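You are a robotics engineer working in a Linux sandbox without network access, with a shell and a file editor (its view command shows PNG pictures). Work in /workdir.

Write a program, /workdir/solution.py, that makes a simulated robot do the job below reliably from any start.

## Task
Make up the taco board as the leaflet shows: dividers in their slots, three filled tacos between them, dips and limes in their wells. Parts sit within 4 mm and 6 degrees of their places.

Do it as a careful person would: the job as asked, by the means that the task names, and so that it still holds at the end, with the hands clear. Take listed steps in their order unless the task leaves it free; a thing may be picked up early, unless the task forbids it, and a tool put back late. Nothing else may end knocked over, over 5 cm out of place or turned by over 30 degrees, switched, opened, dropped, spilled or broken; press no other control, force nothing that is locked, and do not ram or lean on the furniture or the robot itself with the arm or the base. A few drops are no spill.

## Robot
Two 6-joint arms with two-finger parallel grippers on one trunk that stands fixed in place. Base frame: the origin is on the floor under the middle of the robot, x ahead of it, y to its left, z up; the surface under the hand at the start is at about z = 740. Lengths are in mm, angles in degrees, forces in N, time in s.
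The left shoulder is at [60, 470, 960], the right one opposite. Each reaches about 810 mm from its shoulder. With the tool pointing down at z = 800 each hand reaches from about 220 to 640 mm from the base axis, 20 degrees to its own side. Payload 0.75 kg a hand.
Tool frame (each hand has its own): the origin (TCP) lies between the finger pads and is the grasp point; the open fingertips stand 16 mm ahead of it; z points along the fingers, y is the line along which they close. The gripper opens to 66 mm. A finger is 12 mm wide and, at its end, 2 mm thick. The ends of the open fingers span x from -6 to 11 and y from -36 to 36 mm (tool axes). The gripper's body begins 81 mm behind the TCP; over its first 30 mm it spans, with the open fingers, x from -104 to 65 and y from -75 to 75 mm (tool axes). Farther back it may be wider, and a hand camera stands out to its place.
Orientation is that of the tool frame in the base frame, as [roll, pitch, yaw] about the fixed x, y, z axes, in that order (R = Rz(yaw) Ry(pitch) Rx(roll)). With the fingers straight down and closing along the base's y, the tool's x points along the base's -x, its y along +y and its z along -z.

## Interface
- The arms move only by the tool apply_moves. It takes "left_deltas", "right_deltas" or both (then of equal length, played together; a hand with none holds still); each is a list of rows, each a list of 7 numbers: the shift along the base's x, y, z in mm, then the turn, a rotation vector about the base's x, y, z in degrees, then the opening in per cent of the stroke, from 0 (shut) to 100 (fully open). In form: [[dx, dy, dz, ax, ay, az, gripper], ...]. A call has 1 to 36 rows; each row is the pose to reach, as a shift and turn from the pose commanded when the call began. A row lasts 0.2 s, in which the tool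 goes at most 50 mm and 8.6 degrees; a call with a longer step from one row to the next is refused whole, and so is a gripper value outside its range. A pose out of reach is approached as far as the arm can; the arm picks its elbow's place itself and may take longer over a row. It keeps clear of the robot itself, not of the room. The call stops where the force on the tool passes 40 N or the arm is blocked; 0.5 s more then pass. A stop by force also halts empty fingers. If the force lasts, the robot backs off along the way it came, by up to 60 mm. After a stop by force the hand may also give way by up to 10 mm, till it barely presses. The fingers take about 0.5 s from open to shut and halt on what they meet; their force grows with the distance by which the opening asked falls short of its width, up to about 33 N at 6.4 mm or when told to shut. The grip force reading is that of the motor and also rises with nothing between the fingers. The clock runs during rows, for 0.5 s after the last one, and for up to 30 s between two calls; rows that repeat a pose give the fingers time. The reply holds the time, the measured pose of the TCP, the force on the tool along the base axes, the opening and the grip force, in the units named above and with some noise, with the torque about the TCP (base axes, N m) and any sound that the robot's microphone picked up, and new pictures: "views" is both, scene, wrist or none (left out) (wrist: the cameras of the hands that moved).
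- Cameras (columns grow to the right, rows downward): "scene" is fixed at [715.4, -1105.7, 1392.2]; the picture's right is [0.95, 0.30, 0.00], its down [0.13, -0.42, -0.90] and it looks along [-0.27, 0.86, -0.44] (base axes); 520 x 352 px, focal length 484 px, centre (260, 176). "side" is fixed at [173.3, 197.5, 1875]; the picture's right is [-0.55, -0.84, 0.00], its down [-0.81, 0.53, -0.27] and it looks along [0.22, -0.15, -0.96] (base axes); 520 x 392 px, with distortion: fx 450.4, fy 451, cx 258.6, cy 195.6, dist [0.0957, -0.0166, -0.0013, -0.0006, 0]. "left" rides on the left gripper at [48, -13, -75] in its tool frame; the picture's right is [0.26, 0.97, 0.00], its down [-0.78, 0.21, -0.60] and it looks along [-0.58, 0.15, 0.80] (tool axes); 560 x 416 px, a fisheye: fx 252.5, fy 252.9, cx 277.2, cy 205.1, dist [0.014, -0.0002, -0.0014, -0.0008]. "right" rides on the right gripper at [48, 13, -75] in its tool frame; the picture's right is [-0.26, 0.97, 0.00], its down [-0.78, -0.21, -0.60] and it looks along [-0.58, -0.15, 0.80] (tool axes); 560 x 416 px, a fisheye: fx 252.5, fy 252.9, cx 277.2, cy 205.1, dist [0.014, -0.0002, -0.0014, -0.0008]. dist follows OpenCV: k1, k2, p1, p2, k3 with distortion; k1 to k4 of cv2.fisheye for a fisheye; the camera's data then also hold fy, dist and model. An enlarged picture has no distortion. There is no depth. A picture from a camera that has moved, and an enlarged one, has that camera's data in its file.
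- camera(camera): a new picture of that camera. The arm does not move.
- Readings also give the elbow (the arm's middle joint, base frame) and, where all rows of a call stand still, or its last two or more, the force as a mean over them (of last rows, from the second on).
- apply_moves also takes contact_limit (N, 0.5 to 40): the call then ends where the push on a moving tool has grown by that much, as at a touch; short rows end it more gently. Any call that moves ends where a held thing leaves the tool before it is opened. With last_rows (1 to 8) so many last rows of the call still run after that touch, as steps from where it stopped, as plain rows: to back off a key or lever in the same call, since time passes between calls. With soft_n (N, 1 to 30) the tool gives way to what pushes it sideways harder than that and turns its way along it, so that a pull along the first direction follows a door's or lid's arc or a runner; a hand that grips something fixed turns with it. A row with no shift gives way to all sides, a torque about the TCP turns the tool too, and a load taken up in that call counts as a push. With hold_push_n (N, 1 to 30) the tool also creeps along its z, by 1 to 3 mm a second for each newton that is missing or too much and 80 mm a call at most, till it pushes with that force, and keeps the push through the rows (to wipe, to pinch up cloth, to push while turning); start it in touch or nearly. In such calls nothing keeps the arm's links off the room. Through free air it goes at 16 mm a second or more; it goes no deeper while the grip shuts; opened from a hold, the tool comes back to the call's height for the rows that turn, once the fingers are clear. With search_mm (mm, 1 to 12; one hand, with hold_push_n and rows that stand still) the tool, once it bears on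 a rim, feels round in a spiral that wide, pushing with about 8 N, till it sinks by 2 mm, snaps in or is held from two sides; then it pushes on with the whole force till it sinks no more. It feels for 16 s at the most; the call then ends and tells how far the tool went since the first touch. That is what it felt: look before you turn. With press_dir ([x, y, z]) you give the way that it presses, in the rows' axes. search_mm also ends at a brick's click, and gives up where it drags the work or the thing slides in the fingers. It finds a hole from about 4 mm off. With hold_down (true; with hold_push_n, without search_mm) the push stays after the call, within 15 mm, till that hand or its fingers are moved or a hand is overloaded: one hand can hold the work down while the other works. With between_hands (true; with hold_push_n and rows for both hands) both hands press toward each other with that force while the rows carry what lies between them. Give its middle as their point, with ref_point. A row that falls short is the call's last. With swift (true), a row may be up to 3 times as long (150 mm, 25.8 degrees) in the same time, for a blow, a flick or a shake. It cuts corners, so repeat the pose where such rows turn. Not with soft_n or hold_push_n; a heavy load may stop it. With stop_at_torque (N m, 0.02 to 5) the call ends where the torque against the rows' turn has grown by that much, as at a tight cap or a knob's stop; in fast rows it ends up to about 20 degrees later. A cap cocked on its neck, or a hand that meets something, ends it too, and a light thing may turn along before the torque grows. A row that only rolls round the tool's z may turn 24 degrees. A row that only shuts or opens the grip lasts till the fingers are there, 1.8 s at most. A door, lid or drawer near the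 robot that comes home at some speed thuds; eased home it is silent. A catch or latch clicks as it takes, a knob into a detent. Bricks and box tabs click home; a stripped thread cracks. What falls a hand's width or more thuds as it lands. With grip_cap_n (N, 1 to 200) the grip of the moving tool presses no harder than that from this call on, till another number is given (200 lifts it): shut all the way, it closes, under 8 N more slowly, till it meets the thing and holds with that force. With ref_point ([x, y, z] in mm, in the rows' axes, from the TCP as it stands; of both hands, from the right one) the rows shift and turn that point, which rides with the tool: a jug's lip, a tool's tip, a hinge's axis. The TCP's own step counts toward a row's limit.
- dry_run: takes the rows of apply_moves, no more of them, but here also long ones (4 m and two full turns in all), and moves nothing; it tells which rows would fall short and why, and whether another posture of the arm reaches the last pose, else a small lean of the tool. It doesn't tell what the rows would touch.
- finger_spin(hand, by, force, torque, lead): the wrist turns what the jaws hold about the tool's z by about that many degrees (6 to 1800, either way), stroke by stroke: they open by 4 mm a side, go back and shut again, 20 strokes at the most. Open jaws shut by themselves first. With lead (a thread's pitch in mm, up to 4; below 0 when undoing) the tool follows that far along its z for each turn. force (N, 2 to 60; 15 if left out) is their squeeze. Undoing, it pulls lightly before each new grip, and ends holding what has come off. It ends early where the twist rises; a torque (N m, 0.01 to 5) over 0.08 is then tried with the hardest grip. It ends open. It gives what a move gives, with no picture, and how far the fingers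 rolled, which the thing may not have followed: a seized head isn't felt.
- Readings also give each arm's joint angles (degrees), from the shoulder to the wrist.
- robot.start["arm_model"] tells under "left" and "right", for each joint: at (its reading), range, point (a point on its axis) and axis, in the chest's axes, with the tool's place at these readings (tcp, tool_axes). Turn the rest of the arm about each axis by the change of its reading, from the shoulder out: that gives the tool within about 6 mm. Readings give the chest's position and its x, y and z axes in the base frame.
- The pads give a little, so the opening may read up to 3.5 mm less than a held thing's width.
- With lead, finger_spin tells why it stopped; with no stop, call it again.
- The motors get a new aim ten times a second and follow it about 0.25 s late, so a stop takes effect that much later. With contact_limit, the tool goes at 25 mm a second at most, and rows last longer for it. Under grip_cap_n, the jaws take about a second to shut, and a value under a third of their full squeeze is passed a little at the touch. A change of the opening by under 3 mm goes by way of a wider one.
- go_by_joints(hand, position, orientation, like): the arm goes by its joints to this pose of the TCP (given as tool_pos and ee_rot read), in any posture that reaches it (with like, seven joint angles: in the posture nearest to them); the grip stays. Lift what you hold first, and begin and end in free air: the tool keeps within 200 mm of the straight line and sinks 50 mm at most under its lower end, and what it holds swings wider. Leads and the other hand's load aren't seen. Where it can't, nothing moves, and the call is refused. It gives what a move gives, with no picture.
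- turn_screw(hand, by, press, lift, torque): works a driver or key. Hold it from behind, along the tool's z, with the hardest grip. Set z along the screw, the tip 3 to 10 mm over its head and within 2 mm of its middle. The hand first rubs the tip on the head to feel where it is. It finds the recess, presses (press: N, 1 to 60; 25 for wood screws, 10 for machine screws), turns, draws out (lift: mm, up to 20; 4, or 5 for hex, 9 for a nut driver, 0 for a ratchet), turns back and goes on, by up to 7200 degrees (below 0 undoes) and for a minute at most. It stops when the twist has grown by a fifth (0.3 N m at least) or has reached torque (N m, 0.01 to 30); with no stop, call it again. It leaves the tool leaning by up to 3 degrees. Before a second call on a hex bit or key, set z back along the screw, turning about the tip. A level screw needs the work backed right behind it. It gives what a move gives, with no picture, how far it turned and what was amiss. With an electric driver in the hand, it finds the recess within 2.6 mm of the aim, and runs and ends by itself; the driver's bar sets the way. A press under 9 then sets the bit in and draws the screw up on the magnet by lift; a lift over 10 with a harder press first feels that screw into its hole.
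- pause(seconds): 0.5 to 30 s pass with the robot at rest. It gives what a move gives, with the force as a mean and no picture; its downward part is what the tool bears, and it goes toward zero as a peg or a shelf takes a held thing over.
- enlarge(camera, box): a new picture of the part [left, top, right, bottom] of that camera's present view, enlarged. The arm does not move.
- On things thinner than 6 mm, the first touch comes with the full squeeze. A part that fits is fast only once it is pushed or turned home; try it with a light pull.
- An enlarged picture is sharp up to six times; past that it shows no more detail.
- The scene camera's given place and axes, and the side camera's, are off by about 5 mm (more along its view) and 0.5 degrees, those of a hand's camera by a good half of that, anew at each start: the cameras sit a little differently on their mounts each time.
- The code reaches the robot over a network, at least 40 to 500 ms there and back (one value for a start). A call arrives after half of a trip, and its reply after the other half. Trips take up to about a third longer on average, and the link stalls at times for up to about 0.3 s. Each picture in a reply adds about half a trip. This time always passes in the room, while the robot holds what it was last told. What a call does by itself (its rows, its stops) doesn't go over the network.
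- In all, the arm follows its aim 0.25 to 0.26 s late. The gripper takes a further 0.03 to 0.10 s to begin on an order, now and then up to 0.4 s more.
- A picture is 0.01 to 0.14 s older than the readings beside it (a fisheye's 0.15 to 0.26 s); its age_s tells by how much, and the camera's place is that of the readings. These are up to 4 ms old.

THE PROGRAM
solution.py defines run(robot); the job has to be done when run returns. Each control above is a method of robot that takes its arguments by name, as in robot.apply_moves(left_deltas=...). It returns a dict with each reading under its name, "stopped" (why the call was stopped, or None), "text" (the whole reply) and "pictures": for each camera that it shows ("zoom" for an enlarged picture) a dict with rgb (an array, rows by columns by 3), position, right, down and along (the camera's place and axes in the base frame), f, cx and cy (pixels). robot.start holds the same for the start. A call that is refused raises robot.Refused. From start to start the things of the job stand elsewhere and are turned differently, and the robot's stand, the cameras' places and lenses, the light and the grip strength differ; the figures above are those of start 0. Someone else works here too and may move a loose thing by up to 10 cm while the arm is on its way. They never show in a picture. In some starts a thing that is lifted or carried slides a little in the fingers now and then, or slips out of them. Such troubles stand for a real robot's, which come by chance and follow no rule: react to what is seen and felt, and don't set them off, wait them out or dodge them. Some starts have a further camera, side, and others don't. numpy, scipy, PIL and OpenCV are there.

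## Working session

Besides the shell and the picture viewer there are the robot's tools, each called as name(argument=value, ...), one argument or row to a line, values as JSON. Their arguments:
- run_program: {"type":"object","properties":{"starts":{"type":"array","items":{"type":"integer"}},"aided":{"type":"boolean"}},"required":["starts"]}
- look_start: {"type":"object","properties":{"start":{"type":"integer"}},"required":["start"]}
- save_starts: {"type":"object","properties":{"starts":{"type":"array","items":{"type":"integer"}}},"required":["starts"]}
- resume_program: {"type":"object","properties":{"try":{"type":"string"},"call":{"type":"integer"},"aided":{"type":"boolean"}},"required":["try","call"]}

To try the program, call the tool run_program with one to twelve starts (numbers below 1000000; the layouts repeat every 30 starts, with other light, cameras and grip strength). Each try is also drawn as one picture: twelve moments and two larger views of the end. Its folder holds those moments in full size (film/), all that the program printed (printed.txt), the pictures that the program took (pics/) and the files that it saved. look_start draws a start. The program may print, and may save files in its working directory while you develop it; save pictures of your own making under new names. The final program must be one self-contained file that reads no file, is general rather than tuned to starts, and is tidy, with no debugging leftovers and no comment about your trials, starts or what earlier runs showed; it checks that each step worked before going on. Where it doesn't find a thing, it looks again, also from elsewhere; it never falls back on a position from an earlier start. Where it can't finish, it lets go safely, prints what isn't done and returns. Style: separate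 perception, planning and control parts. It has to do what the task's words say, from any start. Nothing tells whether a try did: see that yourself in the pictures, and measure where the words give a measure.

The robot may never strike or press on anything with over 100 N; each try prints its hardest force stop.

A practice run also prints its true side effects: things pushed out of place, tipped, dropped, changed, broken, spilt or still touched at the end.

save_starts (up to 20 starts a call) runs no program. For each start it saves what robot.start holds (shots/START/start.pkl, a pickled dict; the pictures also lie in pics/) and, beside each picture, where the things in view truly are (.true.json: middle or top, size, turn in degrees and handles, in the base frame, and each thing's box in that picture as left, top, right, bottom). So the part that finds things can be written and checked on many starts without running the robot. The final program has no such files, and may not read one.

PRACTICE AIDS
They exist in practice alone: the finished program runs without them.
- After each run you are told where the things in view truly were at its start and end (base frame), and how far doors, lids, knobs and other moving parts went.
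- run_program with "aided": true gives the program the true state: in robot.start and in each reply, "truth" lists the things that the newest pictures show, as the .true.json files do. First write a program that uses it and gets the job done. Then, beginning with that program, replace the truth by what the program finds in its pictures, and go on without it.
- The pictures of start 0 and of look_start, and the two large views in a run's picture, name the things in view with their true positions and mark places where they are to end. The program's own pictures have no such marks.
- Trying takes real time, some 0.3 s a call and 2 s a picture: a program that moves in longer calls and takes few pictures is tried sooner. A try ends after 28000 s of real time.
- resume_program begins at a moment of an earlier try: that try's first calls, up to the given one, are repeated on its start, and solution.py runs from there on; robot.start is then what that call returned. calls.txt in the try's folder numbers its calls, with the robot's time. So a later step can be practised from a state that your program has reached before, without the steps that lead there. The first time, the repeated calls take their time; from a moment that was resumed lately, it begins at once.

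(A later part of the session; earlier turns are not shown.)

```bash
cd /workdir && wc src/* && grep -n "contents\|nudge_goal\|track_layers\|layers(" src/*.py
```

```text
    85    312   2522 src/a_geometry.py
   172    996   7953 src/b_things.py
    86    512   4253 src/c_arm.py
   325   2132  17502 src/d_perception.py
   349   2213  18317 src/d_scene.py
   425   2840  21931 src/e_planning.py
   147    815   7501 src/f_control.py
   219   1081  11025 src/f_hand.py
   166    761   7758 src/g_job.py
    56    433   3928 src/z_dev.py
  2030  12095 102690 total
src/d_scene.py:195:    def layers(self, place):
src/d_scene.py:322:    def track_layers(self, place, view):
src/d_scene.py:324:        for part in self.layers(place).values():
src/e_planning.py:273:def nudge_goal(part, place, scene):
src/e_planning.py:282:    errors = np.array([[x, y]] + [scene.error(layer, its_place)[:2] for its_place, layer in scene.layers(place).items()])
src/e_planning.py:283:    shares = np.array([[1.0]] + [[0.4 if layer.kind is MEAT else 0.9] for layer in scene.layers(place).values()])
src/e_planning.py:320:    offsets = np.array([origin(part.pose) - origin(shell.pose) for part in [shell, *scene.layers(place).values()]])
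src/e_planning.py:339:                goal, lever = nudge_goal(part, place, scene)
src/f_hand.py:106:        board, contents = scene.board.pose, [(thing, inv(part.pose) @ thing.pose) for thing in scene.contents(place)]
src/f_hand.py:115:        for thing, within in contents:
src/g_job.py:94:        play = 3.3 if place.sunk else 3.0 if scene.contents(place) else 2.2
```

```bash
cd /workdir && cat src/f_hand.py
```

```text
class Hand:
    """The skills of one arm, guided by its camera."""

    HOPS = [(0, 0), (0, 0), (0, 1), (0, -1), (1.3, 0), (-1.3, 0), (2.5, 0.5), (-2.5, -0.5)]

    def __init__(self, robot, arm, scene):
        self.arm, self.drive, self.scene = arm, Drive(robot, arm), scene
        self.view = None
        self.load = self.hold = None

    def go(self, *legs, openings=None, look=False, free=True):
        drive = self.drive
        drive.follow(*legs, openings=openings, look=look, free=free)
        if drive.picture:
            self.view = View(self.arm, drive.joints, drive.opening, drive.picture)
        if self.load:
            kind, self.load.pose = self.load.kind, drive.pose @ inv(self.hold)
            if drive.lost_hold or drive.opening < 0.4 * GRIPS[kind].width:
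                self.let_go(drive.opening + RELEASE_GAP)
                raise Setback(f"the {kind.name} slipped out of the fingers")
        if free and (drive.stopped or norm(origin(drive.pose) - origin(legs[-1][-1])) > 25):
            drive.follow(straight(drive.pose, raised(self.arm, drive.pose, 25.0)))
            raise Setback(f"the {self.arm.side} arm was held up on its way")

    def travel(self, pose, look=True):
        self.go(route(self.arm, self.drive.pose, pose, hand_points(STROKE), self.scene.things(), 45.0),
                openings=[STROKE], look=look)
        return self.view

    def check(self, part):
        """See that a loose part stands where it is thought to; if it doesn't, it counts as lost."""
        if not self.scene.locate(part, self.view):
            self.scene.loose.remove(part)
            raise Setback(f"the {part.kind.name} is not where it was expected")

    def approach(self, move):
        """Bring the fingers just above the part, looking twice on the way; returns the pose to go down to."""
        part, drive, planned = move.part, self.drive, move.part.pose

        def room():
            return hand_room(self.arm, (part.pose @ move.grasp)[None], hand_points(move.opening), self.scene.things(part))[0]

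        def sighted():
            self.check(part)
            if abs(step_between(planned, part.pose)).max() > 6 or room() < needed:
                raise Shifted(f"the {part.kind.name} stands otherwise than expected")
            return part.pose @ move.grasp

        needed = min(room() - 2, 1.0)
        self.scene.track_trays(part, self.travel(hover(planned @ move.grasp)))
        rise = shift(z=part.kind.shape.size[Z] - origin(move.grasp)[Z] + 9 + 30 * abs(move.grasp[Z, Y]))
        aim = sighted()
        drive.set_fingers(move.opening, 10.0)
        self.go(straight(drive.pose, rise @ aim), look=move.manner != "drag")
        if move.manner != "drag":
            aim = sighted()
        drive.settle(rise @ aim, 1.5)
        return aim

    def pick(self, move):
        part, drive, grip = move.part, self.drive, GRIPS[move.part.kind]
        aim = self.approach(move)
        self.go(straight(drive.pose, aim), free=False)
        note("  at grasp", origin(drive.pose) - origin(aim), step_between(aim, drive.pose)[3:])  #DEV
        if origin(drive.pose)[Z] < origin(aim)[Z] + 4.5:
            drive.set_fingers(0.0, grip.force)
            short = origin(inv(aim) @ drive.pose)
            note("  gripped", drive.opening, short)  #DEV
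            if grip.width - 7 < drive.opening < (grip.width + 4 if np.allclose(move.grasp, move.hold) else move.opening):
                self.scene.loose.remove(part)
                self.load, self.hold = part, move.hold @ shift(short[X], 0, short[Z])
                drive.expect_load(0.4)
                return
        self.let_go(move.opening)
        self.check(part)
        raise Setback(f"the fingers missed the {part.kind.name}")

    def drag(self, move, place):
        """Press on the part and slide it; as the soft arm trails, each pull aims farther by the last one's lag."""
        part, drive, scene = move.part, self.drive, self.scene
        aim = self.approach(move)
        if move.final:
            scene.track_place(place, self.view)
        way = (origin(scene.goal(place) if move.final else move.goal) - origin(part.pose)) * [1, 1, 0]
        self.go(straight(drive.pose, aim), free=False)
        end, lag = shift(*way) @ drive.pose, 0.0
        note("  touch", origin(drive.pose) - origin(aim), "way", way)  #DEV
        drive.expect_load(-2.0 if move.final else -3.5)
        self.go(straight(drive.pose, shift(z=-0.5) @ drive.pose), free=False)
        for _ in range(6):
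            short = (origin(end) - origin(drive.pose)) * [1, 1, 0]
            note("  dragged", -short, origin(drive.pose)[Z] - origin(aim)[Z])  #DEV
            if drive.stopped or short @ unit(way) < (0.6 if move.final else 6.0):
                break
            target = shift(*short + lag) @ drive.pose
            self.go(straight(drive.pose, target, 6.0), free=False)
            lag = unit(way) * max((origin(target) - origin(drive.pose)) @ unit(way), 0)
        part.pose = shift(*way) @ part.pose
        self.let_go(move.opening)

    def shove(self, move, place):
        """Lift a shell just off the board, with all that is in it, and set it down at the goal."""
        part, drive, scene = move.part, self.drive, self.scene
        board, contents = scene.board.pose, [(thing, inv(part.pose) @ thing.pose) for thing in scene.contents(place)]
        self.pick(move)
        scene.track_board(self.view, [part])
        goal = scene.board.pose @ inv(board) @ move.goal
        aim = shift(z=2.0) @ goal @ self.hold
        self.go(straight(drive.pose, aim, 6.0), free=False)
        drive.settle(aim, 0.7)
        self.release(goal, 8.0)
        self.check(part)
        for thing, within in contents:
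            thing.pose = part.pose @ within

    def carry(self, goal):
        """Bring the load to a little above the goal, and see how it lies in the fingers."""
        drive, things = self.drive, self.scene.things()
        points = np.vstack([hand_points(drive.opening), apply(inv(self.hold), self.load.kind.shape.points[::3])])
        overs = shift(z=np.arange(12, 90, 3)) @ goal @ self.hold
        over = overs[np.argmax(np.minimum(clearance(overs, points, things), 13))]
        lifted = shift(z=26) @ drive.pose
        self.go(straight(drive.pose, lifted), route(self.arm, lifted, over, points, things, 38.0), look=True)
        note("  carried", origin(drive.pose) - origin(over), drive.opening)  #DEV

    def check_hold(self):
        seen = self.scene.locate_held(self.load, self.view)
        self.hold = inv(self.load.pose) @ self.view.hand
        return seen

    def take_aim(self, place, spin):
        """From the latest view, the hand's pose at which to let go of the load at its place."""
        scene, kind = self.scene, self.load.kind
        if not self.check_hold():
            raise Setback(f"the {kind.name} has slid in the fingers")
        if not scene.track_place(place, self.view, [self.load]):
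            raise BoardAstray("the board is not where it was")
        aim = scene.goal(place) @ spin @ self.hold
        rise = release_rise(kind, aim[None], scene.things())[0]
        if np.isinf(rise) or self.arm.slack(shift(z=rise) @ aim) < -1.5:
            raise Setback(f"the {kind.name} can't be placed as it is held")
        return shift(z=rise if place.sunk else max(rise, 2.0)) @ aim

    def lower(self, place, spin):
        """Bring the load down to its place; if it stands on its hole's rim, lift it and try again."""
        drive, gap = self.drive, shift(z=WELL_DEPTH + 4.5 if place.sunk else 0.0)
        aim = self.take_aim(place, spin)
        for hop in self.HOPS:
            near = shift(z=2.0 * (place.kind is SHELL)) @ gap @ aim
            high = shift(z=max(origin(drive.pose)[Z] - origin(near)[Z] - 5, 0)) @ near
            self.go(straight(drive.pose, high), straight(high, near), look=True)
            aim = shift(*self.scene.board.pose[:2, :2] @ hop) @ self.take_aim(place, spin)
            drive.settle(gap @ aim, 0.8)
            note("  above", origin(drive.pose) - origin(gap @ aim), step_between(aim, drive.pose)[3:], "drop", origin(aim @ inv(self.hold))[Z] - origin(self.scene.goal(place))[Z])  #DEV
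            if place.sunk:
                self.go(straight(drive.pose, shift(z=-2.0) @ aim), free=False)
                note("  down", origin(drive.pose) - origin(aim), step_between(aim, drive.pose)[3:])  #DEV
            if origin(drive.pose)[Z] < origin(aim)[Z] + (3.0 if place.sunk else 5.0):
                return
        raise Setback(f"the {self.load.kind.name} does not go down into its place")

    def put_in(self, place, spin):
        self.carry(self.scene.goal(place) @ spin)
        self.lower(place, spin)
        self.release(self.scene.goal(place) @ spin, RELEASE_GAP if place.kind in FILLINGS else 8.0)

    def set_down(self, goal):
        """Stand the load on a free spot."""
        self.carry(goal)
        self.check_hold()
        self.go(straight(self.drive.pose, shift(*origin(goal) - origin(self.load.pose)) @ self.drive.pose), free=False)
        self.release(level(self.load.pose, origin(goal)[Z]), 10.0)

    def release(self, pose, gap):
        part, self.load.pose = self.load, pose
        self.scene.loose.append(part)
        self.let_go(max(self.drive.opening, GRIPS[part.kind].width) + gap)

    def let_go(self, opening):
        """Open the fingers that far, draw them out upward, and look."""
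        drive, self.load = self.drive, None
        before = drive.pose  #DEV
        if opening != drive.grip:
            drive.set_fingers(opening)
        note("  opened", drive.opening, origin(drive.pose) - origin(before))  #DEV
        drive.expect_load(0.0)
        up, end = shift(z=26) @ drive.pose, hover(drive.pose)
        self.go(straight(drive.pose, up), straight(up, end, 20.0), end[None], openings=[opening, opening, STROKE], look=True)

    def unload(self, goal):
        """Stand down whatever the fingers still hold, come what may."""
        for _ in range(3):
            if self.load:
                with suppress(Setback):
                    self.set_down(goal)
        if self.load:
            self.release(grounded(self.load.pose, self.scene.things()), 10.0)

    def perform(self, move, place):
        """Carry out a move and see where the part has ended; the fingers are empty afterward in any case."""
        part, scene, source = move.part, self.scene, move.part.pose
        try:
            if move.manner == "drag":
                self.drag(move, place)
            elif move.manner == "shove":
                self.shove(move, place)
            else:
                spin = inv(scene.goal(place)) @ move.goal
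                self.pick(move)
                self.put_in(place, spin) if move.final else self.set_down(move.goal)
        finally:
            self.unload(source)
        if move.final:
            scene.track_place(place, self.view)
            if place.sunk:
                scene.check_seat(part, self.view)
        self.check(part)
```

```bash
cd /workdir && cat src/g_job.py
```

```text
# =============================================================================
# The job
# =============================================================================

class Job:
    """Finds the things, fills the places in the leaflet's order, and mends what goes wrong."""

    MOVES_PER_PLACE, SURVEYS_PER_PLACE, REWORKS_PER_PLACE = 16, 3, 3
    CLOSE_VIEWS = [(0, 60, 1220, 30), (22, 130, 1120, 110), (0, 230, 1090, 20), (-12, 130, 1120, -70), (0, 0, 1120, -110)]
    SURVEY = {"left": [(290, 60, 30), (620, 130, 25), (520, 330, 15), (540, 560, -10), (330, 600, -20), (310, 330, 20)],
              "right": [(290, -80, 30), (500, -150, 25), (720, -230, 15), (520, -400, 5), (320, -400, 10)]}

    def __init__(self, robot):
        self.steps = leaflet_steps()
        self.scene = Scene([place for step in self.steps for place in step])
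        self.arms = [ArmModel(side, robot.start) for side in ("right", "left")]
        self.planner = Planner(self.arms, self.scene)
        self.hands = {arm: Hand(robot, arm, self.scene) for arm in self.arms}
        self.abroad = list(self.arms)
        self.reworks = Counter()
        self.survey_angles = itertools.cycle((0, -14, 12))

    def park(self, but=None):
        for arm in list(self.abroad):
            if arm is not but:
                self.hands[arm].travel(shift(330, 470 * arm.sign, 960), look=False)
                self.abroad.remove(arm)

    def use(self, arm):
        """This arm's hand, with the other arm out of its way."""
        self.park(but=arm)
        self.abroad = [arm]
        return self.hands[arm]

    def survey(self):
        aside = next(self.survey_angles)
        return [self.use(arm).travel(vantage(arm, np.array([x, y, TABLE]), aside, spin=spin))
                for arm in self.arms for x, y, spin in self.SURVEY[arm.side]]

    def nearest_arm(self, point):
        return min(self.arms, key=lambda arm: norm(point - arm.shoulder) - 100 * (arm in self.abroad))

    def look_over(self, point):
        arm = self.nearest_arm(point)
        return [self.use(arm).travel(vantage(arm, point, *how)) for how in ((0, 20, 1180, 25), (8, 90, 1200, 90))]

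    def get_bearings(self):
        """Calibrate the arms on the board and find the things; False if the board can't be made out."""
        for _ in range(3):
            views = self.survey()
            for guess in likely_poses(BOARD, views, 1):
                close = [self.use(arm).travel(vantage(arm, origin(guess) + [0, 0, BOARD_TOP], *how))
                         for arm in self.arms[::-1] for how in self.CLOSE_VIEWS]
                board = calibrate(self.arms, close)
                if board is not None:
                    note("calibrated", origin(board), heading(board))  #DEV
                    for view in views + close:
                        view.refresh()
                    self.scene.set_board(board)
                    self.scene.take_stock(views + close)
                    if self.scene.unaccounted():
                        self.scene.recover(self.survey(), 0.55)
                    return True
        return False

    def seek(self, hand, point):
        """Look for a lost part: in the hand's latest view, over where it was last, then all over the table."""
        self.scene.recover([hand.view], 0.9)
        if self.scene.unaccounted():
            self.scene.recover(self.look_over(np.append(point[:2], TABLE)), 0.7)
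        if self.scene.unaccounted():
            self.scene.take_stock(self.survey())

    def advance(self, move, place):
        """Make one move toward filling a place; after a setback, find out how things stand."""
        hand, part, start = self.use(move.arm), move.part, move.part.pose
        note_move(move)  #DEV
        try:
            hand.perform(move, place)
        except Setback as setback:
            print(f"Looking again: {setback}.")
            if isinstance(setback, BoardAstray):
                self.scene.find_board(self.look_over(self.scene.board.middle))
            elif not isinstance(setback, Shifted):
                part.failures.append(start @ move.grasp)
            if part not in self.scene.loose:
                self.seek(hand, origin(part.pose))

    def fill(self, place):
        """Work on a place till a part sits in it; each near miss widens the play a little, toward what the task allows."""
        scene, surveys = self.scene, 0
        play = 3.3 if place.sunk else 3.0 if scene.contents(place) else 2.2
        for _ in range(self.MOVES_PER_PLACE):
            save_state(self)  #DEV
            move = self.planner.next_move(place)
            try:
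                if move:
                    self.advance(move, place)
                elif surveys < self.SURVEYS_PER_PLACE:
                    print(f"Looking again: no {place.kind.name} is in sight and in reach.")
                    surveys, play = surveys + 1, LAST_PLAY
                    scene.take_stock(self.survey())
                else:
                    break
            except Setback as setback:
                print(f"Starting over: {setback}.")
            for part in scene.loose:
                if part.kind is place.kind and norm(scene.error(part, place)[:2]) < 15: note("  RESULT", part.kind.name, scene.error(part, place))  #DEV
                if scene.sits(part, place, play):
                    scene.accept(part, place)
                    return True
                if scene.sits(part, place, 20):
                    play = min(play + 0.4, LAST_PLAY)
        return False

    def rework(self, place):
        if self.reworks[place] < self.REWORKS_PER_PLACE:
            print(f"Looking again: a {place.kind.name} is no longer in its place.")
            self.reworks[place] += 1
            self.scene.reopen(place)

    def make_up(self):
        """Fill the open places step by step; False if a step can't be completed."""
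        scene, failed = self.scene, []
        while step := next((step for step in self.steps if any(place not in scene.placed for place in step)), None):
            place = next((place for place in step if place not in scene.placed and place not in failed), None)
            if place is None:
                return False
            if not self.fill(place):
                failed.append(place)
            shell = scene.shell_at(place)
            if shell and not scene.sits(scene.placed[shell], shell, 3.1):
                self.rework(shell)
        return True

    def review(self):
        """Look over the board, and closely at any part that seems amiss; False if one is."""
        scene = self.scene
        views = self.look_over(scene.board.middle)
        for place, part in list(scene.placed.items()):
            if part.kind in (MEAT, CHEESE):
                continue
            if not any(scene.confirm(place, view) for view in best_views(views, part.kind, part.pose, scene.things(part), 2)):
                arm = self.nearest_arm(part.middle)
                if not scene.confirm(place, self.use(arm).travel(vantage(arm, part.middle, 0, 20, 1110))):
                    self.rework(place)
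            note("  REVIEW", part.kind.name, scene.error(part, place))  #DEV
        return len(scene.placed) == len(scene.places)

    def run(self):
        try:
            if self.get_bearings():
                while self.make_up() and not self.review():
                    pass
        except Setback as setback:
            print(f"Giving up: {setback}.")
        with suppress(Setback):
            self.park()
        undone = [place.kind.name for place in self.scene.places if place not in self.scene.placed]
        print("Not in place: " + ", ".join(undone) + "." if undone else "The taco board is made up.")


def run(robot):
    Job(robot).run()
```

```bash
cd /workdir && cat src/e_planning.py
```

```text
# =============================================================================
# Planning
# =============================================================================

@dataclass
class Grip:
    """How a kind is held: its width, the height of the point pinched, and how far the tips go past that."""

    width: float
    height: float
    depth: float
    offsets: tuple
    force: float


GRIPS = {
    DIVIDER: Grip(18.0, 29.0, 7.0, (0, -11, 11, -22, 22), 28.0),
    SHELL: Grip(51.0, 56.0, 10.0, (0,), 6.0),
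    MEAT: Grip(25.0, 12.0, 2.0, (0, -16, 16, -32, 32), 10.0),
    CHEESE: Grip(24.0, 7.0, 3.0, (0, -14, 14, -28, 28), 8.0),
    TOMATO: Grip(25.0, 7.0, 3.0, (0,), 3.5),
    AVOCADO: Grip(25.0, 7.0, 3.0, (0,), 3.5),
    LIME: Grip(46.0, 25.0, 8.0, (0,), 6.0),
    CREAM: Grip(54.0, 25.0, 7.0, (0,), 14.0),
    SALSA: Grip(54.0, 25.0, 7.0, (0,), 14.0),
}
RELEASE_GAP = 3.5
LEANS = (0, 8, 16, 24, 30, 36, 41, 46, 50, 54, -8, -16, -24, -32, -40)


def finger_points():
    """Points on one finger, from its inner face outward."""
    depth, along, out = grid([0, 4, 8, 12, 17, 23, 30, 38, 47, 58, 70], [-1, 0, 1], [0, 1]).T
    return np.column_stack([along * np.minimum(6 + 0.36 * depth, 27.5),
                            np.where(out, np.minimum(2.5 + 0.42 * depth, 29), 0.085 * depth), depth])


FINGER = finger_points()
HAND_BODY = np.vstack([
    grid([-22, 24], [-76, -57, -38, 38, 57, 76], [90]), grid([-22, 24], [-76, 76], [120]),  # rail
    grid([-52], [-24, 0, 24], [86]), grid([-65], [-24, 0, 24], [98]),  # camera
    grid([45, 80, 115], [-25, 0, 25], [114]), grid([128], [-25, 25], [140]),  # bracket
    grid([-40, 40], [-40, 40], [165, 205, 250]),  # wrist
])


def hand_points(opening, shut=STROKE):
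    """Points on the hand, and on the way that its fingertips take as they close to that width."""
    tips = [FINGER[FINGER[:, Z] == 0] + [0, width / 2, 0] for width in np.arange(shut, opening - 3, 8)]
    finger = np.vstack([FINGER + [0, opening / 2, 0]] + tips)
    return np.vstack([finger, finger * [1, -1, 1], HAND_BODY])


def clearance(poses, points, things, floor=TABLE):
    """For each pose, the room that the points leave above or beside the things; less for points far out."""
    placed = apply(poses, points).reshape(-1, 3)
    gaps = np.minimum(placed[:, Z] - floor, 30.0)
    for thing in things:
        shape, local = thing.kind.shape, apply(inv(thing.pose), placed)
        near = np.flatnonzero(((local > shape.corners.min(0) - 30) & (local < shape.corners.max(0) + 30)).all(1))
        for planes in shape.covers:
            gaps[near] = np.minimum(gaps[near], (local[near] @ planes[:, :3].T + planes[:, 3]).max(1, initial=-99))
    return (gaps.reshape(-1, len(points)) - np.clip(0.06 * (points[:, Z] - 30), 0, 6)).min(1)


def hand_room(arm, poses, points, things):
    """The hand's clearance as it truly stands, and from the robot's body as the robot reckons it from its orders."""
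    joints = arm.joints_for(poses)
    orders = arm.forward(joints - arm.sag(joints))
    return np.minimum(clearance(poses, points, things), clearance(orders, points, ROBOT_BODY, floor=0.0) - 7)


def raised(arm, poses, rise):
    """The hand's poses lifted, and drawn toward the shoulder where the arm would fall short."""
    wrist = origin(poses) + HAND_LENGTH * poses[..., :3, Z] - arm.shoulder
    reach, radius = np.maximum(norm(wrist, axis=-1), 596.0), norm(wrist[..., :2], axis=-1)
    pull = np.minimum(np.sqrt(reach ** 2 - (wrist[..., Z] + rise) ** 2) / radius, 1) - 1
    return shift(wrist[..., X] * pull, wrist[..., Y] * pull, rise) @ poses


def hover(poses):
    """Where the hand waits to see what it is to grasp, or has just let go."""
    return shift(z=34.0) @ poses @ shift(z=32.0)


def strain(arm, poses, rise=34.0):
    """A cost for nearing the arm's limits on the way down to each pose."""
    slack = np.minimum(arm.slack(poses), arm.slack(shift(z=rise) @ poses))
    return np.where(slack > 0, np.exp(-slack / 6) + (arm.joints_for(poses)[..., 5] / 200) ** 2, np.inf)


def misgiving(part, poses):
    """A cost for coming to a part much as the hand did when it failed."""
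    return sum(3 * np.exp(-(step_between(failure, poses) ** 2).sum(1) / 18 ** 2) for failure in part.failures)


@cache
def grasps(kind, askew=False):
    """The hand's poses in a part's frame as it comes and once it has squared the part, the widths to span, and costs."""
    grip, (length, _, height) = GRIPS[kind], kind.shape.size
    offsets, twists, rolls, lifts = grip.offsets, (0,), (0,), (0,)
    if askew:
        offsets += (8 - length / 2, length / 2 - 8) if kind in (MEAT, CHEESE) else ()
        twists += (-18, 18, -35, 35, -48, 48) if kind.period else ()
        rolls += (-8, 8, -16, 16)
        lifts += (4,) if kind is MEAT else ()
    offset, flip, twist, roll, lift, lean = grid(offsets, (0, 180)[:1 + (kind.period == 360)], twists, rolls, lifts, LEANS).T
    pinch = shift(offset, 0, grip.height + lift + 2.5 * np.sin(np.radians(abs(lean))) + 0.12 * abs(roll)) @ turn(Z, flip)
    tips = turn(Y, -lean) @ shift(z=-grip.depth)
    hands, spans = pinch @ turn(Z, twist) @ turn(X, roll) @ tips, np.full(len(lean), grip.width)
    costs = (((lean - 5) / 32) ** 2 + (offset / 22) ** 2 + (twist / (12 if kind.shape is SLICE else 22)) ** 2
             + (roll / 8) ** 2 + lift / 3)
    if askew and kind.period:
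        x, y, z = np.moveaxis(apply(inv(hands), prism(kind.shape.points[::3, :2], height - 1, height - 6)), -1, 0)
        between = (z > 0) & (abs(x) < 6 + 0.36 * z)
        low, high = np.where(between, y, 0).min(1), np.where(between, y, 0).max(1)
        hands, spans = hands @ shift(y=(low + high) / 2), np.maximum(2 * np.ceil((high - low) / 2), grip.width)
    usable = spans <= STROKE - 5
    return hands[usable], (pinch @ tips)[usable], spans[usable], costs[usable]


def symmetries(kind):
    return turn(Z, np.arange(0, 360, kind.period or 15))


def pick_costs(arm, part, hands, spans, others):
    """For hand poses in the part's frame: the cost of picking it up so, and the opening to come with."""
    poses = part.pose @ hands
    base = strain(arm, poses) + misgiving(part, poses)
    costs, openings = np.full(len(poses), np.inf), np.zeros(len(poses))
    for width, gap in itertools.product(np.unique(spans), (7.0, 4.5, 2.5)):
        index, opening = np.flatnonzero(np.isfinite(base) & (spans == width)), min(width + 2 * gap, STROKE)
        room = np.minimum(hand_room(arm, poses[index], hand_points(opening, width), others),
                          hand_room(arm, hover(poses[index]), hand_points(STROKE), others) - 3)
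        cost = base[index] + np.where(room > -3, 0.4 * np.maximum(3.5 - room, 0) ** 2, np.inf) + 40 / (opening - width) ** 2
        openings[index] = np.where(cost < costs[index], opening, openings[index])
        costs[index] = np.minimum(cost, costs[index])
    return costs, openings


def release_rise(kind, poses, others):
    """How far above each pose the fingers must stay, as they do not fit down into a shell."""
    rises, points = np.zeros(len(poses)), hand_points(GRIPS[kind].width + RELEASE_GAP)
    most, room = (48.0, 1.8) if kind in FILLINGS else (4.0, 0.8)
    for step in most / 2 ** np.arange(1, 7):
        rises += step * (clearance(shift(z=rises + step) @ poses, points, others) < room)
    return np.where(rises < 0.98 * most, rises, np.inf)


def place_costs(arm, kind, poses, others):
    costs = strain(arm, poses, 65.0 if kind in FILLINGS else 45.0)
    index = np.flatnonzero(np.isfinite(costs))
    rises = release_rise(kind, poses[index], others)
    room = clearance(shift(z=np.minimum(rises, 99)) @ poses[index], HAND_BODY, others)
    costs[index] += rises / 20 + (np.maximum(10 - room, 0) / 6) ** 2
    return costs


@dataclass
class Move:
    """The hand's pose in a part's frame to take it and to hold it, and where the part is to stand.

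    The manner is to carry the part, to drag it under the fingertips, or to shove it a little by its sides.
    A final move ends in the part's place.
    """

    cost: float
    arm: ArmModel
    part: Thing
    grasp: np.ndarray
    hold: np.ndarray
    opening: float
    goal: np.ndarray
    final: bool
    manner: str = "carry"


class Options:
    """For each of a set of grasps, the cheapest way for one arm to pick a part up with it."""

    def __init__(self, arm, part, others, askew=False):
        self.arm, self.part = arm, part
        self.hands, self.holds, spans, own_costs = grasps(part.kind, askew)
        turns = symmetries(part.kind)
        costs, openings = (values.reshape(len(turns), -1) for values in pick_costs(
            arm, part, (turns[:, None] @ self.hands).reshape(-1, 4, 4), np.tile(spans, len(turns)), others))
        self.costs, self.turns = costs.min(0) + own_costs, turns[costs.argmin(0)]
        self.openings = np.choose(costs.argmin(0), openings)

    def move(self, further_costs, goals, final):
        best = np.argmin(self.costs + further_costs)
        spin = self.turns[best]
        return Move((self.costs + further_costs)[best], self.arm, self.part, spin @ self.hands[best],
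                    spin @ self.holds[best], self.openings[best], goals[best] @ inv(spin), final)


def endings(arm, kind, goal, others):
    """For each plain grasp, the cost of setting the part in its place, and the turn in which to."""
    goals = goal @ symmetries(kind)
    costs = place_costs(arm, kind, (goals[:, None] @ grasps(kind)[0]).reshape(-1, 4, 4), others).reshape(len(goals), -1)
    return costs.min(0), goals[costs.argmin(0)]


def resting_spots(kind, things, bare):
    """Poses on the board, the trays and the bare table where a part can stand for a while, well clear of all else."""
    turns = turn(Z, np.arange(0, kind.period or 1, 30))
    body = np.vstack([kind.shape.points[::4], [0, 0, 0]]) * [1, 1, 0] + [0, 0, 16]
    body = np.vstack([body, body * [0.5, 0.5, 1]])

    def every_way(points):
        return (shift(*points.T)[:, None] @ turns).reshape(-1, 4, 4)

    def clear(poses, obstacles):
        return poses[clearance(poses, body, [Thing(thing.kind, shift(z=40) @ thing.pose) for thing in obstacles]) > 12]

    spots = [] if kind is DIVIDER else [clear(every_way(bare), things)]
    for floor in (thing for thing in things if thing.kind in FLOORS):
        half = floor.kind.shape.size[:2] / 2
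        pitch, margin = (12, 3) if floor.kind is BOARD else (24, 16)
        local = every_way(grid(*[np.arange(-limit, limit, pitch) for limit in half], [FLOORS[floor.kind]]))
        foot = apply(local, prism(kind.shape.footprint, 0))[..., :2]
        fits = (abs(foot) < half - margin).all((1, 2))
        if floor.kind is BOARD:
            core = (foot + foot.mean(1, keepdims=True)) / 2
            for hole in HOLES:
                fits &= ~(abs(core - hole.mean(0)) < np.ptp(hole, axis=0) / 2 + 3).all(2).any(1)
        spots.append(clear(floor.pose @ local[fits], [thing for thing in things if thing.kind not in FLOORS]))
    return np.vstack(spots)


def relays(part, finishes, spots, others, askew):
    """Moves to resting spots from which an arm can take the part on to its place."""
    kind, turns = part.kind, symmetries(part.kind)
    hands, *_, own_costs = grasps(kind)

    def reach_costs(arm, poses, costs):
        few = np.argsort(costs)[:12]
        return (strain(arm, spots[:, None, None] @ turns[:, None] @ poses[few]) + costs[few]).min((1, 2))

    starts = [Options(arm, part, others, askew) for arm in finishes]
    bounds = (np.min([reach_costs(start.arm, start.holds, start.costs) for start in starts], 0)
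              + np.min([reach_costs(arm, hands, own_costs + costs) for arm, (costs, _) in finishes.items()], 0))
    moves = []
    for index in np.argsort(bounds)[:60]:
        if bounds[index] + 0.8 >= min((move.cost for move in moves), default=np.inf):
            break
        resting = Thing(kind, spots[index])
        onward = min(Options(arm, resting, others).move(*finish, True).cost for arm, finish in finishes.items())
        for start in starts:
            few = np.argsort(start.costs)[:12]
            costs = np.full((len(turns), len(start.holds)), np.inf)
            costs[:, few] = pick_costs(start.arm, resting, (turns[:, None] @ start.holds[few]).reshape(-1, 4, 4),
                                       GRIPS[kind].width, others)[0].reshape(len(turns), -1)
            moves.append(start.move(costs.min(0) + onward, resting.pose @ turns[costs.argmin(0)], False))
    return moves


def drag_to(arm, part, goal, others, final, lever=0.0):
    """The best way to slide a part to the goal under the fingertips, which are shut to reach into a shell."""
    twist, lean = grid(np.arange(0, 360, 15), LEANS).T
    hands = shift(lever, 0, part.kind.shape.size[Z]) @ turn(Z, twist) @ turn(Y, -lean) @ shift(6 * np.sign(lean))
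    opening, costs = 0.0 if final else 8.0, (lean / 45) ** 2 + misgiving(part, part.pose @ hands)
    for share in (0.0, 1.0, 0.5):
        poses = nudged(part.pose, share * step_between(part.pose, goal)) @ hands
        costs = costs + strain(arm, poses) / 2
        index = np.flatnonzero(costs < 30)
        costs[index] += np.maximum(3 - hand_room(arm, poses[index], hand_points(opening), others), 0) ** 2
    return Move(costs.min(), arm, part, hands[costs.argmin()], hands[costs.argmin()], opening, goal, final, "drag")


def nudge_goal(part, place, scene):
    """Where to drag a filling so that it and the layers that go along with it share the error, and where to press it.

    A filling that lies askew is swung about one end instead.
    """
    x, y, _, yaw = scene.error(part, place)
    if abs(yaw) > 4.0:
        end = np.copysign(part.kind.shape.size[X] / 2, -y * yaw) * np.sign(part.pose[:3, X] @ scene.board.pose[:3, X])
        return part.pose @ shift(end) @ turn(Z, -np.clip(0.6 * yaw, -5, 5)) @ shift(-end), -0.6 * end
    errors = np.array([[x, y]] + [scene.error(layer, its_place)[:2] for its_place, layer in scene.layers(place).items()])
    shares = np.array([[1.0]] + [[0.4 if layer.kind is MEAT else 0.9] for layer in scene.layers(place).values()])
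    ways = grid(*[np.arange(-20, 20.1, 0.5)] * 2)
    way = ways[np.argmin((norm(errors + shares * ways[:, None], axis=2) ** 4).sum(1) + 0.3 * norm(ways, axis=1))]
    return shift(*scene.board.pose[:2, :2] @ way) @ part.pose, 0.0


def slides(part, bearings, others):
    """Poses to which a part can slide in a line, farthest first; straight away from the robot, it may push fillings."""
    waist = part.kind.shape.points[::3] * [1, 1, 0] + [0, 0, 6]
    for bearing in bearings:
        poses = shift(*np.outer(turn(Z, bearing)[:2, X], np.arange(0, 391 if bearing else 61, 10))) @ part.pose
        room = clearance(poses, waist, [thing for thing in others
                                        if thing.kind is not BEAM and (bearing or thing.kind not in FILLINGS)])
        x, y, _ = origin(poses).T
        free = (room >= min(room[0] - 1, 5)) & (x > min(x[0] - 3, 260)) & (abs(y) < max(abs(y[0]) + 10, 500))
        yield from poses[np.minimum.accumulate(free)][:1:-3]


def drags(arms, part, others):
    """Drags after which a part can be picked up better than now, at once or after one more away from the robot."""
    def pick_cost(pose):
        return min(Options(arm, Thing(part.kind, pose), others).costs.min() for arm in arms)

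    nearest = min((thing for thing in others if thing.kind in FLOORS), key=lambda thing: norm(thing.middle - part.middle))
    bearings = np.append(np.arange(0, 360, 30), heading(nearest.pose) + np.arange(0, 360, 90))
    moves, present = [], pick_cost(part.pose)
    for end in slides(part, bearings, others):
        move = min((drag_to(arm, part, end, others, False) for arm in arms), key=lambda move: move.cost)
        if move.cost < 8:
            onward = min(pick_cost(end), pick_cost(next(slides(Thing(part.kind, end), [0], others), end)) + 3)
            if onward < present - 1.5:
                moves.append(replace(move, cost=move.cost + onward + norm(origin(end) - origin(part.pose)) / 80))
    return moves


def shove(arm, shell, place, scene):
    """The move that shifts a shell by its sides, so that it and its fillings share what error is left."""
    offsets = np.array([origin(part.pose) - origin(shell.pose) for part in [shell, *scene.layers(place).values()]])
    x, y, _ = origin(scene.goal(place)) - (offsets.min(0) + offsets.max(0)) / 2
    goal = shift(x, y, origin(shell.pose)[Z]) @ turn(Z, heading(shell.pose) - scene.error(shell, place)[3])
    options = Options(arm, shell, scene.things(shell))
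    return replace(options.move(0.0, options.turns, True), goal=goal, manner="shove")


class Planner:
    """Chooses the next move toward filling a place."""

    def __init__(self, arms, scene):
        self.arms, self.scene = arms, scene

    def next_move(self, place):
        """Set right or clear away what lies on the place, or else fetch a part; None if no move is found."""
        scene = self.scene
        ghost = Thing(place.kind, scene.goal(place))
        for part in sorted(scene.loose, key=lambda part: -part.middle[Z]):
            if not place.sunk and scene.sits(part, place, 20):
                goal, lever = nudge_goal(part, place, scene)
                best = min((shove(arm, part, place, scene) if part.kind is SHELL else
                            drag_to(arm, part, goal, scene.things(part), True, lever) for arm in self.arms),
                           key=lambda move: move.cost)
                return best if np.isfinite(best.cost) else None
            if overlap(part, ghost) > 0:
                own = next(other for other in [place] + scene.places if other.kind is part.kind and other not in scene.placed)
                return self._fetch([part], own, [] if own is place else [ghost])
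        return self._fetch([part for part in scene.loose if part.kind is place.kind], place, [])

    def _fetch(self, parts, place, kept_clear):
        """The best move that brings one of the parts nearer to the place, and into it unless another is to be kept clear."""
        def effort(move):
            return move.cost + (0.0 if move.final else 2.5 if move.manner == "carry" else 6.0)

        moves, stages = [], [("direct", 7.0), ("relay", 10.0), ("askew", 11.0), ("drag", np.inf)]
        for stage, enough in stages[1:] if kept_clear else stages:
            for part in parts:
                others = self.scene.things(part) + kept_clear
                finishes = {arm: endings(arm, part.kind, self.scene.goal(place), others) for arm in self.arms}
                if stage == "direct":
                    moves += [Options(arm, part, others).move(*finishes[arm], True) for arm in self.arms]
                elif stage != "drag":
                    spots = resting_spots(part.kind, others, self.scene.bare)
                    moves += relays(part, finishes, spots, others, stage == "askew")
                elif part.kind in FILLINGS:
                    moves += drags(self.arms, part, others)
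            best = min(moves, key=effort, default=None)
            if best and effort(best) < enough:
                return best
        return None


def eased(length, speed):
    """Fractions of a way, one for each row, that start and end gently."""
    rows = int(np.ceil(max(2, 1.7 * length / speed, 1.8 * length ** (1 / 3))))
    time = np.arange(1, rows + 1) / rows
    return time ** 3 * (10 - 15 * time + 6 * time ** 2)


def straight(start, end, speed=14.0):
    step = step_between(start, end)
    return np.array([nudged(start, part * step) for part in eased(max(norm(step[:3]), 4 * norm(step[3:])), speed)])


def swing(arm, stations, speed):
    """A path by the joints from the first pose to the last that passes near those between."""
    def way(joints):
        steps = step_between(arm.hand(joints[:-1]), arm.hand(joints[1:]))
        return np.append(0, np.cumsum(np.maximum(norm(steps[:, :3], axis=1), 5.6 * norm(steps[:, 3:], axis=1)) + 1e-6))

    def along(lengths):
        return np.column_stack([np.interp(lengths, marks, column) for column in dense.T])

    corners = arm.joints_for(np.array(stations))
    dense = np.vstack([np.linspace(a, b, 8) for a, b in zip(corners, corners[1:])])
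    marks = way(dense)
    lengths = eased(marks[-1], speed) * marks[-1]
    blend = np.minimum(np.minimum(lengths, marks[-1] - lengths), 25.0)
    return arm.hand((along(lengths - blend) + along(lengths) + along(lengths + blend)) / 3)


def route(arm, start, end, points, things, speed):
    """The lowest path on which the points that ride with the hand keep clear of the things."""
    heights = np.array([origin(start)[Z], origin(end)[Z]])
    needed = min(14.0, clearance(np.array([start, end]), points, things).min() - 1.5)
    paths = []
    for rise in (0, 15, 30, 45, 60, 80, 100, 130, 170, 220):
        lifts = np.maximum(heights.min() + rise - heights, 0)
        stations = [start, raised(arm, start, lifts[0]), raised(arm, end, lifts[1]), end]
        paths.append((clearance(swing(arm, stations, 15.0), points, things).min(), -rise, stations))
        if paths[-1][0] >= needed:
            break
    return swing(arm, max(paths)[2], speed)


def vantage(arm, target, aside=0.0, back=0.0, height=1220.0, spin=20.0):
    """A pose that points the fingers at the target, with the wrist that high, aside and back from it."""
    offset = target[:2] - arm.shoulder[:2]
    bearing = np.degrees(np.arctan2(offset[1], offset[0])) + aside * arm.sign
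    radius = np.clip(norm(offset) - back, 200.0, np.sqrt(585.0 ** 2 - (height - arm.shoulder[Z]) ** 2))
    wrist = origin(shift(*arm.shoulder[:2], height) @ turn(Z, bearing) @ shift(radius))
    up = unit(wrist - target)
    left = unit(np.cross(up, turn(Z, bearing)[:3, X]))
    pose = shift(*wrist)
    pose[:3, :3] = np.transpose([np.cross(left, up), left, up])
    return pose @ turn(Z, spin * arm.sign) @ shift(z=-HAND_LENGTH)
```

```bash
cd /workdir && sed -n 150,349p src/d_scene.py
```

```text
def find_frames(kind, frame, yaws, count, views):
    """Large things that show a four-sided frame, such as a rim, by a search from coarse to fine."""
    x, y, yaw = grid(np.arange(280, 900, 25), np.arange(-700, 850, 25), yaws).T
    poses = shift(x, y, TABLE) @ turn(Z, yaw)
    scores = frame_scores(kind, frame, poses, views, 22.0)
    things = []
    while len(things) < count and scores.max() > 0.25:
        pose = poses[scores.argmax()]
        scores[norm(origin(poses) - origin(pose), axis=1) < 1.5 * kind.shape.radius] = 0
        for span, margin in ((30, 12.0), (14, 6.0), (6, 3.5)):
            x, y, yaw = grid(*[np.linspace(-span, span, 7)] * 3).T
            near = pose @ shift(x, y) @ turn(Z, yaw / 3)
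            pose = near[frame_scores(kind, frame, near, views, margin).argmax()]
        things.append(Thing(kind, pose))
    return things


ROBOT_BODY = [Thing(BEAM, shift(z=TABLE))] + [Thing(ARM_FOOT, shift(60.0, y, TABLE)) for y in (470.0, -470.0)]


def find_furniture(views):
    bins = find_frames(BINS, BIN_RIM, (0,), 2, views)
    walls = [Thing(WALL, shift(0, origin(row.pose)[Y] + 100, TABLE)) for row in bins if origin(row.pose)[Y] > 0]
    return (find_frames(TRAY, prism(rectangle(*TRAY.shape.size[:2]), TRAY.shape.size[Z]), (0, 90), 2, views)
            + find_frames(LEAFLET, SHEET, (-12, 0, 12), 1, views) + bins + walls + ROBOT_BODY)


class Scene:
    """What is known to stand on the table, kept up to date from the views."""

    def __init__(self, places):
        self.places = places
        self.board = self.board_home = None
        self.furniture, self.loose, self.placed = list(ROBOT_BODY), [], {}
        self.bare = np.zeros((0, 3))

    def things(self, *without):
        return [thing for thing in [self.board, *self.furniture, *self.loose, *self.placed.values()]
                if thing and thing not in without]

    def shell_at(self, place):
        """The place of the shell that holds a filling's place, or None."""
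        return next((other for other in self.placed if other.kind is SHELL and place.kind in FILLINGS
                     and origin(other.pose)[Y] == origin(place.pose)[Y]), None)

    def layers(self, place):
        """The places and parts of the fillings that lie in the same taco as this place."""
        return {other: part for other, part in self.placed.items()
                if other.kind in FILLINGS and np.array_equal(origin(other.pose)[:2], origin(place.pose)[:2])}

    def goal(self, place):
        """The pose for a place; a filling goes half the way with its shell."""
        shell = self.shell_at(place)
        x, y, _, yaw = self.error(self.placed[shell], shell) / 2 if shell else np.zeros(4)
        return self.board.pose @ place.pose @ shift(x, y) @ turn(Z, yaw)

    def accept(self, part, place):
        self.loose.remove(part)
        self.placed[place] = part

    def reopen(self, place):
        self.loose.append(self.placed.pop(place))

    def unaccounted(self):
        """The kinds of the parts that are still needed but whose poses aren't known."""
        needed = Counter(place.kind for place in self.places if place not in self.placed)
        return list((needed - Counter(part.kind for part in self.loose)).elements())

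    def error(self, part, place):
        """The step from a place to a part, less any turn that leaves the part the same."""
        step, period = step_between(self.goal(place), part.pose), part.kind.period
        return np.append(step[:3], wrap(heading(part.pose) - heading(self.goal(place)), period) if period else 0)

    def sits(self, part, place, play):
        x, y, z, yaw = self.error(part, place)
        return part.kind is place.kind and np.hypot(x, y) < play and abs(z) < 3 and abs(yaw) < 2 + play

    def set_board(self, pose):
        self.board, self.board_home = Thing(BOARD, pose), pose

    def take_stock(self, views):
        """Find the furniture and the loose parts anew, all but those that nearly sit in a place."""
        self.furniture = find_furniture(views)
        self.loose = [part for part in self.loose if any(self.sits(part, place, 8) for place in self.places)]
        self.recover(views, 0.6)
        self.bare = bare_table(views, [thing for thing in self.things() if thing.kind in FLOORS] + self.loose)

    def recover(self, views, least):
        """Find missing parts: fillings that lie where they belong, then anything that stands on the table."""
        for place in self.places:
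            if place.kind in self.unaccounted() and place not in self.placed and self.shell_at(place):
                match = examine(place.kind, self.goal(place), views, self.things())
                part = Thing(place.kind, level(match.pose, origin(self.goal(place))[Z]))
                if match.quality > 0.65 and all(overlap(part, other) < 0.2 for other in self.loose):
                    self.loose.append(part)
        self.loose += detect(self.unaccounted(), views, self.things(), least)

    def locate(self, part, view, held=()):
        """Bring a standing part's pose up to date; False if the view doesn't show it near there."""
        others = self.things(part) + list(held)
        match = home_in(view, part.kind, part.pose, others, 0.5)
        if match.quality < 0.7 and self._stands_alone(part, part.pose):
            for x, y in ((0, 18), (0, -18), (25, 0), (-25, 0)):
                rival = home_in(view, part.kind, part.pose @ shift(x, y), others, 0.5)
                if rival.quality > match.quality + 0.1 and self._stands_alone(part, rival.pose):
                    match = rival
        sketch("locate", view, part.kind, part.pose, match, others)  #DEV
        found = match.quality > 0.47 and match.support > 0.22 and match.share > 0.3
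        if found:
            part.pose = shift(z=origin(part.pose)[Z] - origin(match.pose)[Z]) @ match.pose
        return found

    def _stands_alone(self, part, pose):
        return all(overlap(Thing(part.kind, pose), other) < 0.2
                   for other in [*self.loose, *self.placed.values()] if other is not part)

    def track_trays(self, part, view):
        """Bring up to date the pose of any tray whose rim runs near the part."""
        for tray in (thing for thing in self.furniture if thing.kind is TRAY):
            beyond = (abs(origin(inv(tray.pose) @ part.pose)[:2]) - TRAY.shape.size[:2] / 2).max()
            if abs(beyond) < part.kind.shape.radius + 30:
                others = self.things(tray)
                start = search(view, TRAY_RIM, tray.pose, others, [14, 14, 0, 0, 0, 4])
                match = fit(view, TRAY_RIM, start, others, [8, 8, 0.3, 0.05, 0.05, 3], tray.pose, (6.0, 4.0, 2.5))
                sketch("tray", view, TRAY, tray.pose, match, others)  #DEV
                if match.support > 0.45:
                    tray.pose = level(match.pose, TABLE)

    def check_seat(self, part, view):
        """See whether a part thought to be down in its hole rests on the rim instead, at one side or all round."""
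        kind, others = part.kind, self.things(part)
        slope = np.degrees(WELL_DEPTH / kind.shape.size[X])
        perches = [shift(z=WELL_DEPTH)] + [turn(Z, yaw) @ shift(1.5, 0, WELL_DEPTH / 2) @ turn(Y, -slope) @ turn(Z, -yaw)
                                           for yaw in range(0, 360, kind.period or 60)]
        seated, *perched = [fit(view, kind, part.pose @ change, others, [3, 3, 0.5, 0.3, 0.3, 2 if kind.period else 1e-3],
                                reaches=(7.0, 4.0, 2.5, 2.0)) for change in [np.eye(4)] + perches]
        best = max(perched, key=lambda match: match.support)
        note("  seat", seated.support, np.array([match.support for match in perched]) * 100)  #DEV
        if best.support > seated.support + 0.08:
            part.pose = best.pose

    def locate_held(self, part, view):
        """Bring the pose of a part in the fingers up to date, as it may have slid; a slice is squeezed narrower."""
        kind, spin = part.kind, 1.0 if part.kind.period else 1e-3
        if kind.shape is SLICE:
            kind = replace(kind, shape=Shape(SLICE.corners * [1, min((view.opening + 0.5) / SLICE.size[Y], 1), 1]))
        firm = fit(view, kind, part.pose, [], [2.0, 0.8, 0.5, 0.3, 0.4, 1.0 * spin], reaches=(5.0, 3.5, 2.5, 2.5))
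        starts = [search(view, kind, part.pose, [], [8, 0, 6, 0, tilt, 0]) for tilt in (0, 10)]
        slid = max((fit(view, kind, start, [], [6, 1, 6, 0.5, 7, 3 * spin], part.pose, (8.0, 5.0, 3.5, 2.5))
                    for start in starts), key=lambda match: match.support)
        match = slid if slid.support > firm.support + 0.07 else firm
        sketch("held" + ("-slid" if match is slid else ""), view, kind, part.pose, match, [])  #DEV
        if match.support > 0.25:
            part.pose = match.pose
        return match.support > 0.25

    def track_board(self, view, held=()):
        """Bring the pose of the board, and of all that is placed on it, up to date."""
        others = self.things(self.board) + list(held)
        match = fit(view, BOARD, self.board.pose, others, [1.0, 1.0, 0.6, 0.1, 0.1, 0.25], self.board_home, (5.0, 3.5, 2.5))
        sketch("board", view, BOARD, self.board_home, match, others)  #DEV
        if match.support > 0.26:
            self._move_board(match.pose)
        return match.support > 0.26

    def track_place(self, place, view, held=()):
        """Track the board, and for a filling its shell as well."""
        seen, shell = self.track_board(view, held), self.shell_at(place)
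        if seen and shell:
            self.locate(self.placed[shell], view, held)
        return seen

    def track_layers(self, place, view):
        """Track the fillings that lie half hidden under the one of this place."""
        for part in self.layers(place).values():
            others = self.things(part)
            start = search(view, part.kind, part.pose, others, [5, 4, 0, 0, 0, 3])
            match = fit(view, part.kind, start, others, [3, 3, 0.4, 0.1, 0.1, 2], part.pose, (3.5, 2.5, 2.0))
            sketch("layer", view, part.kind, part.pose, match, others)  #DEV
            if match.support > 0.35 and match.share > 0.25:
                part.pose = shift(z=origin(part.pose)[Z] - origin(match.pose)[Z]) @ match.pose

    def confirm(self, place, view):
        """Whether the view shows the place's part within the task's bounds."""
        part = self.placed[place]
        return self.track_board(view) and self.locate(part, view) and self.sits(part, place, LAST_PLAY)

    def find_board(self, views):
        """Find the board anew, as it may have been moved."""
        for view in views:
            match = sight_board(view, itertools.chain([self.board.pose], board_guesses(views)), self.things(self.board))
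            if match:
                self.board_home = level(match.pose, TABLE)
                self._move_board(self.board_home)
                return

    def _move_board(self, pose):
        change = pose @ inv(self.board.pose)
        for thing in [self.board, *self.placed.values()]:
            thing.pose = change @ thing.pose
```

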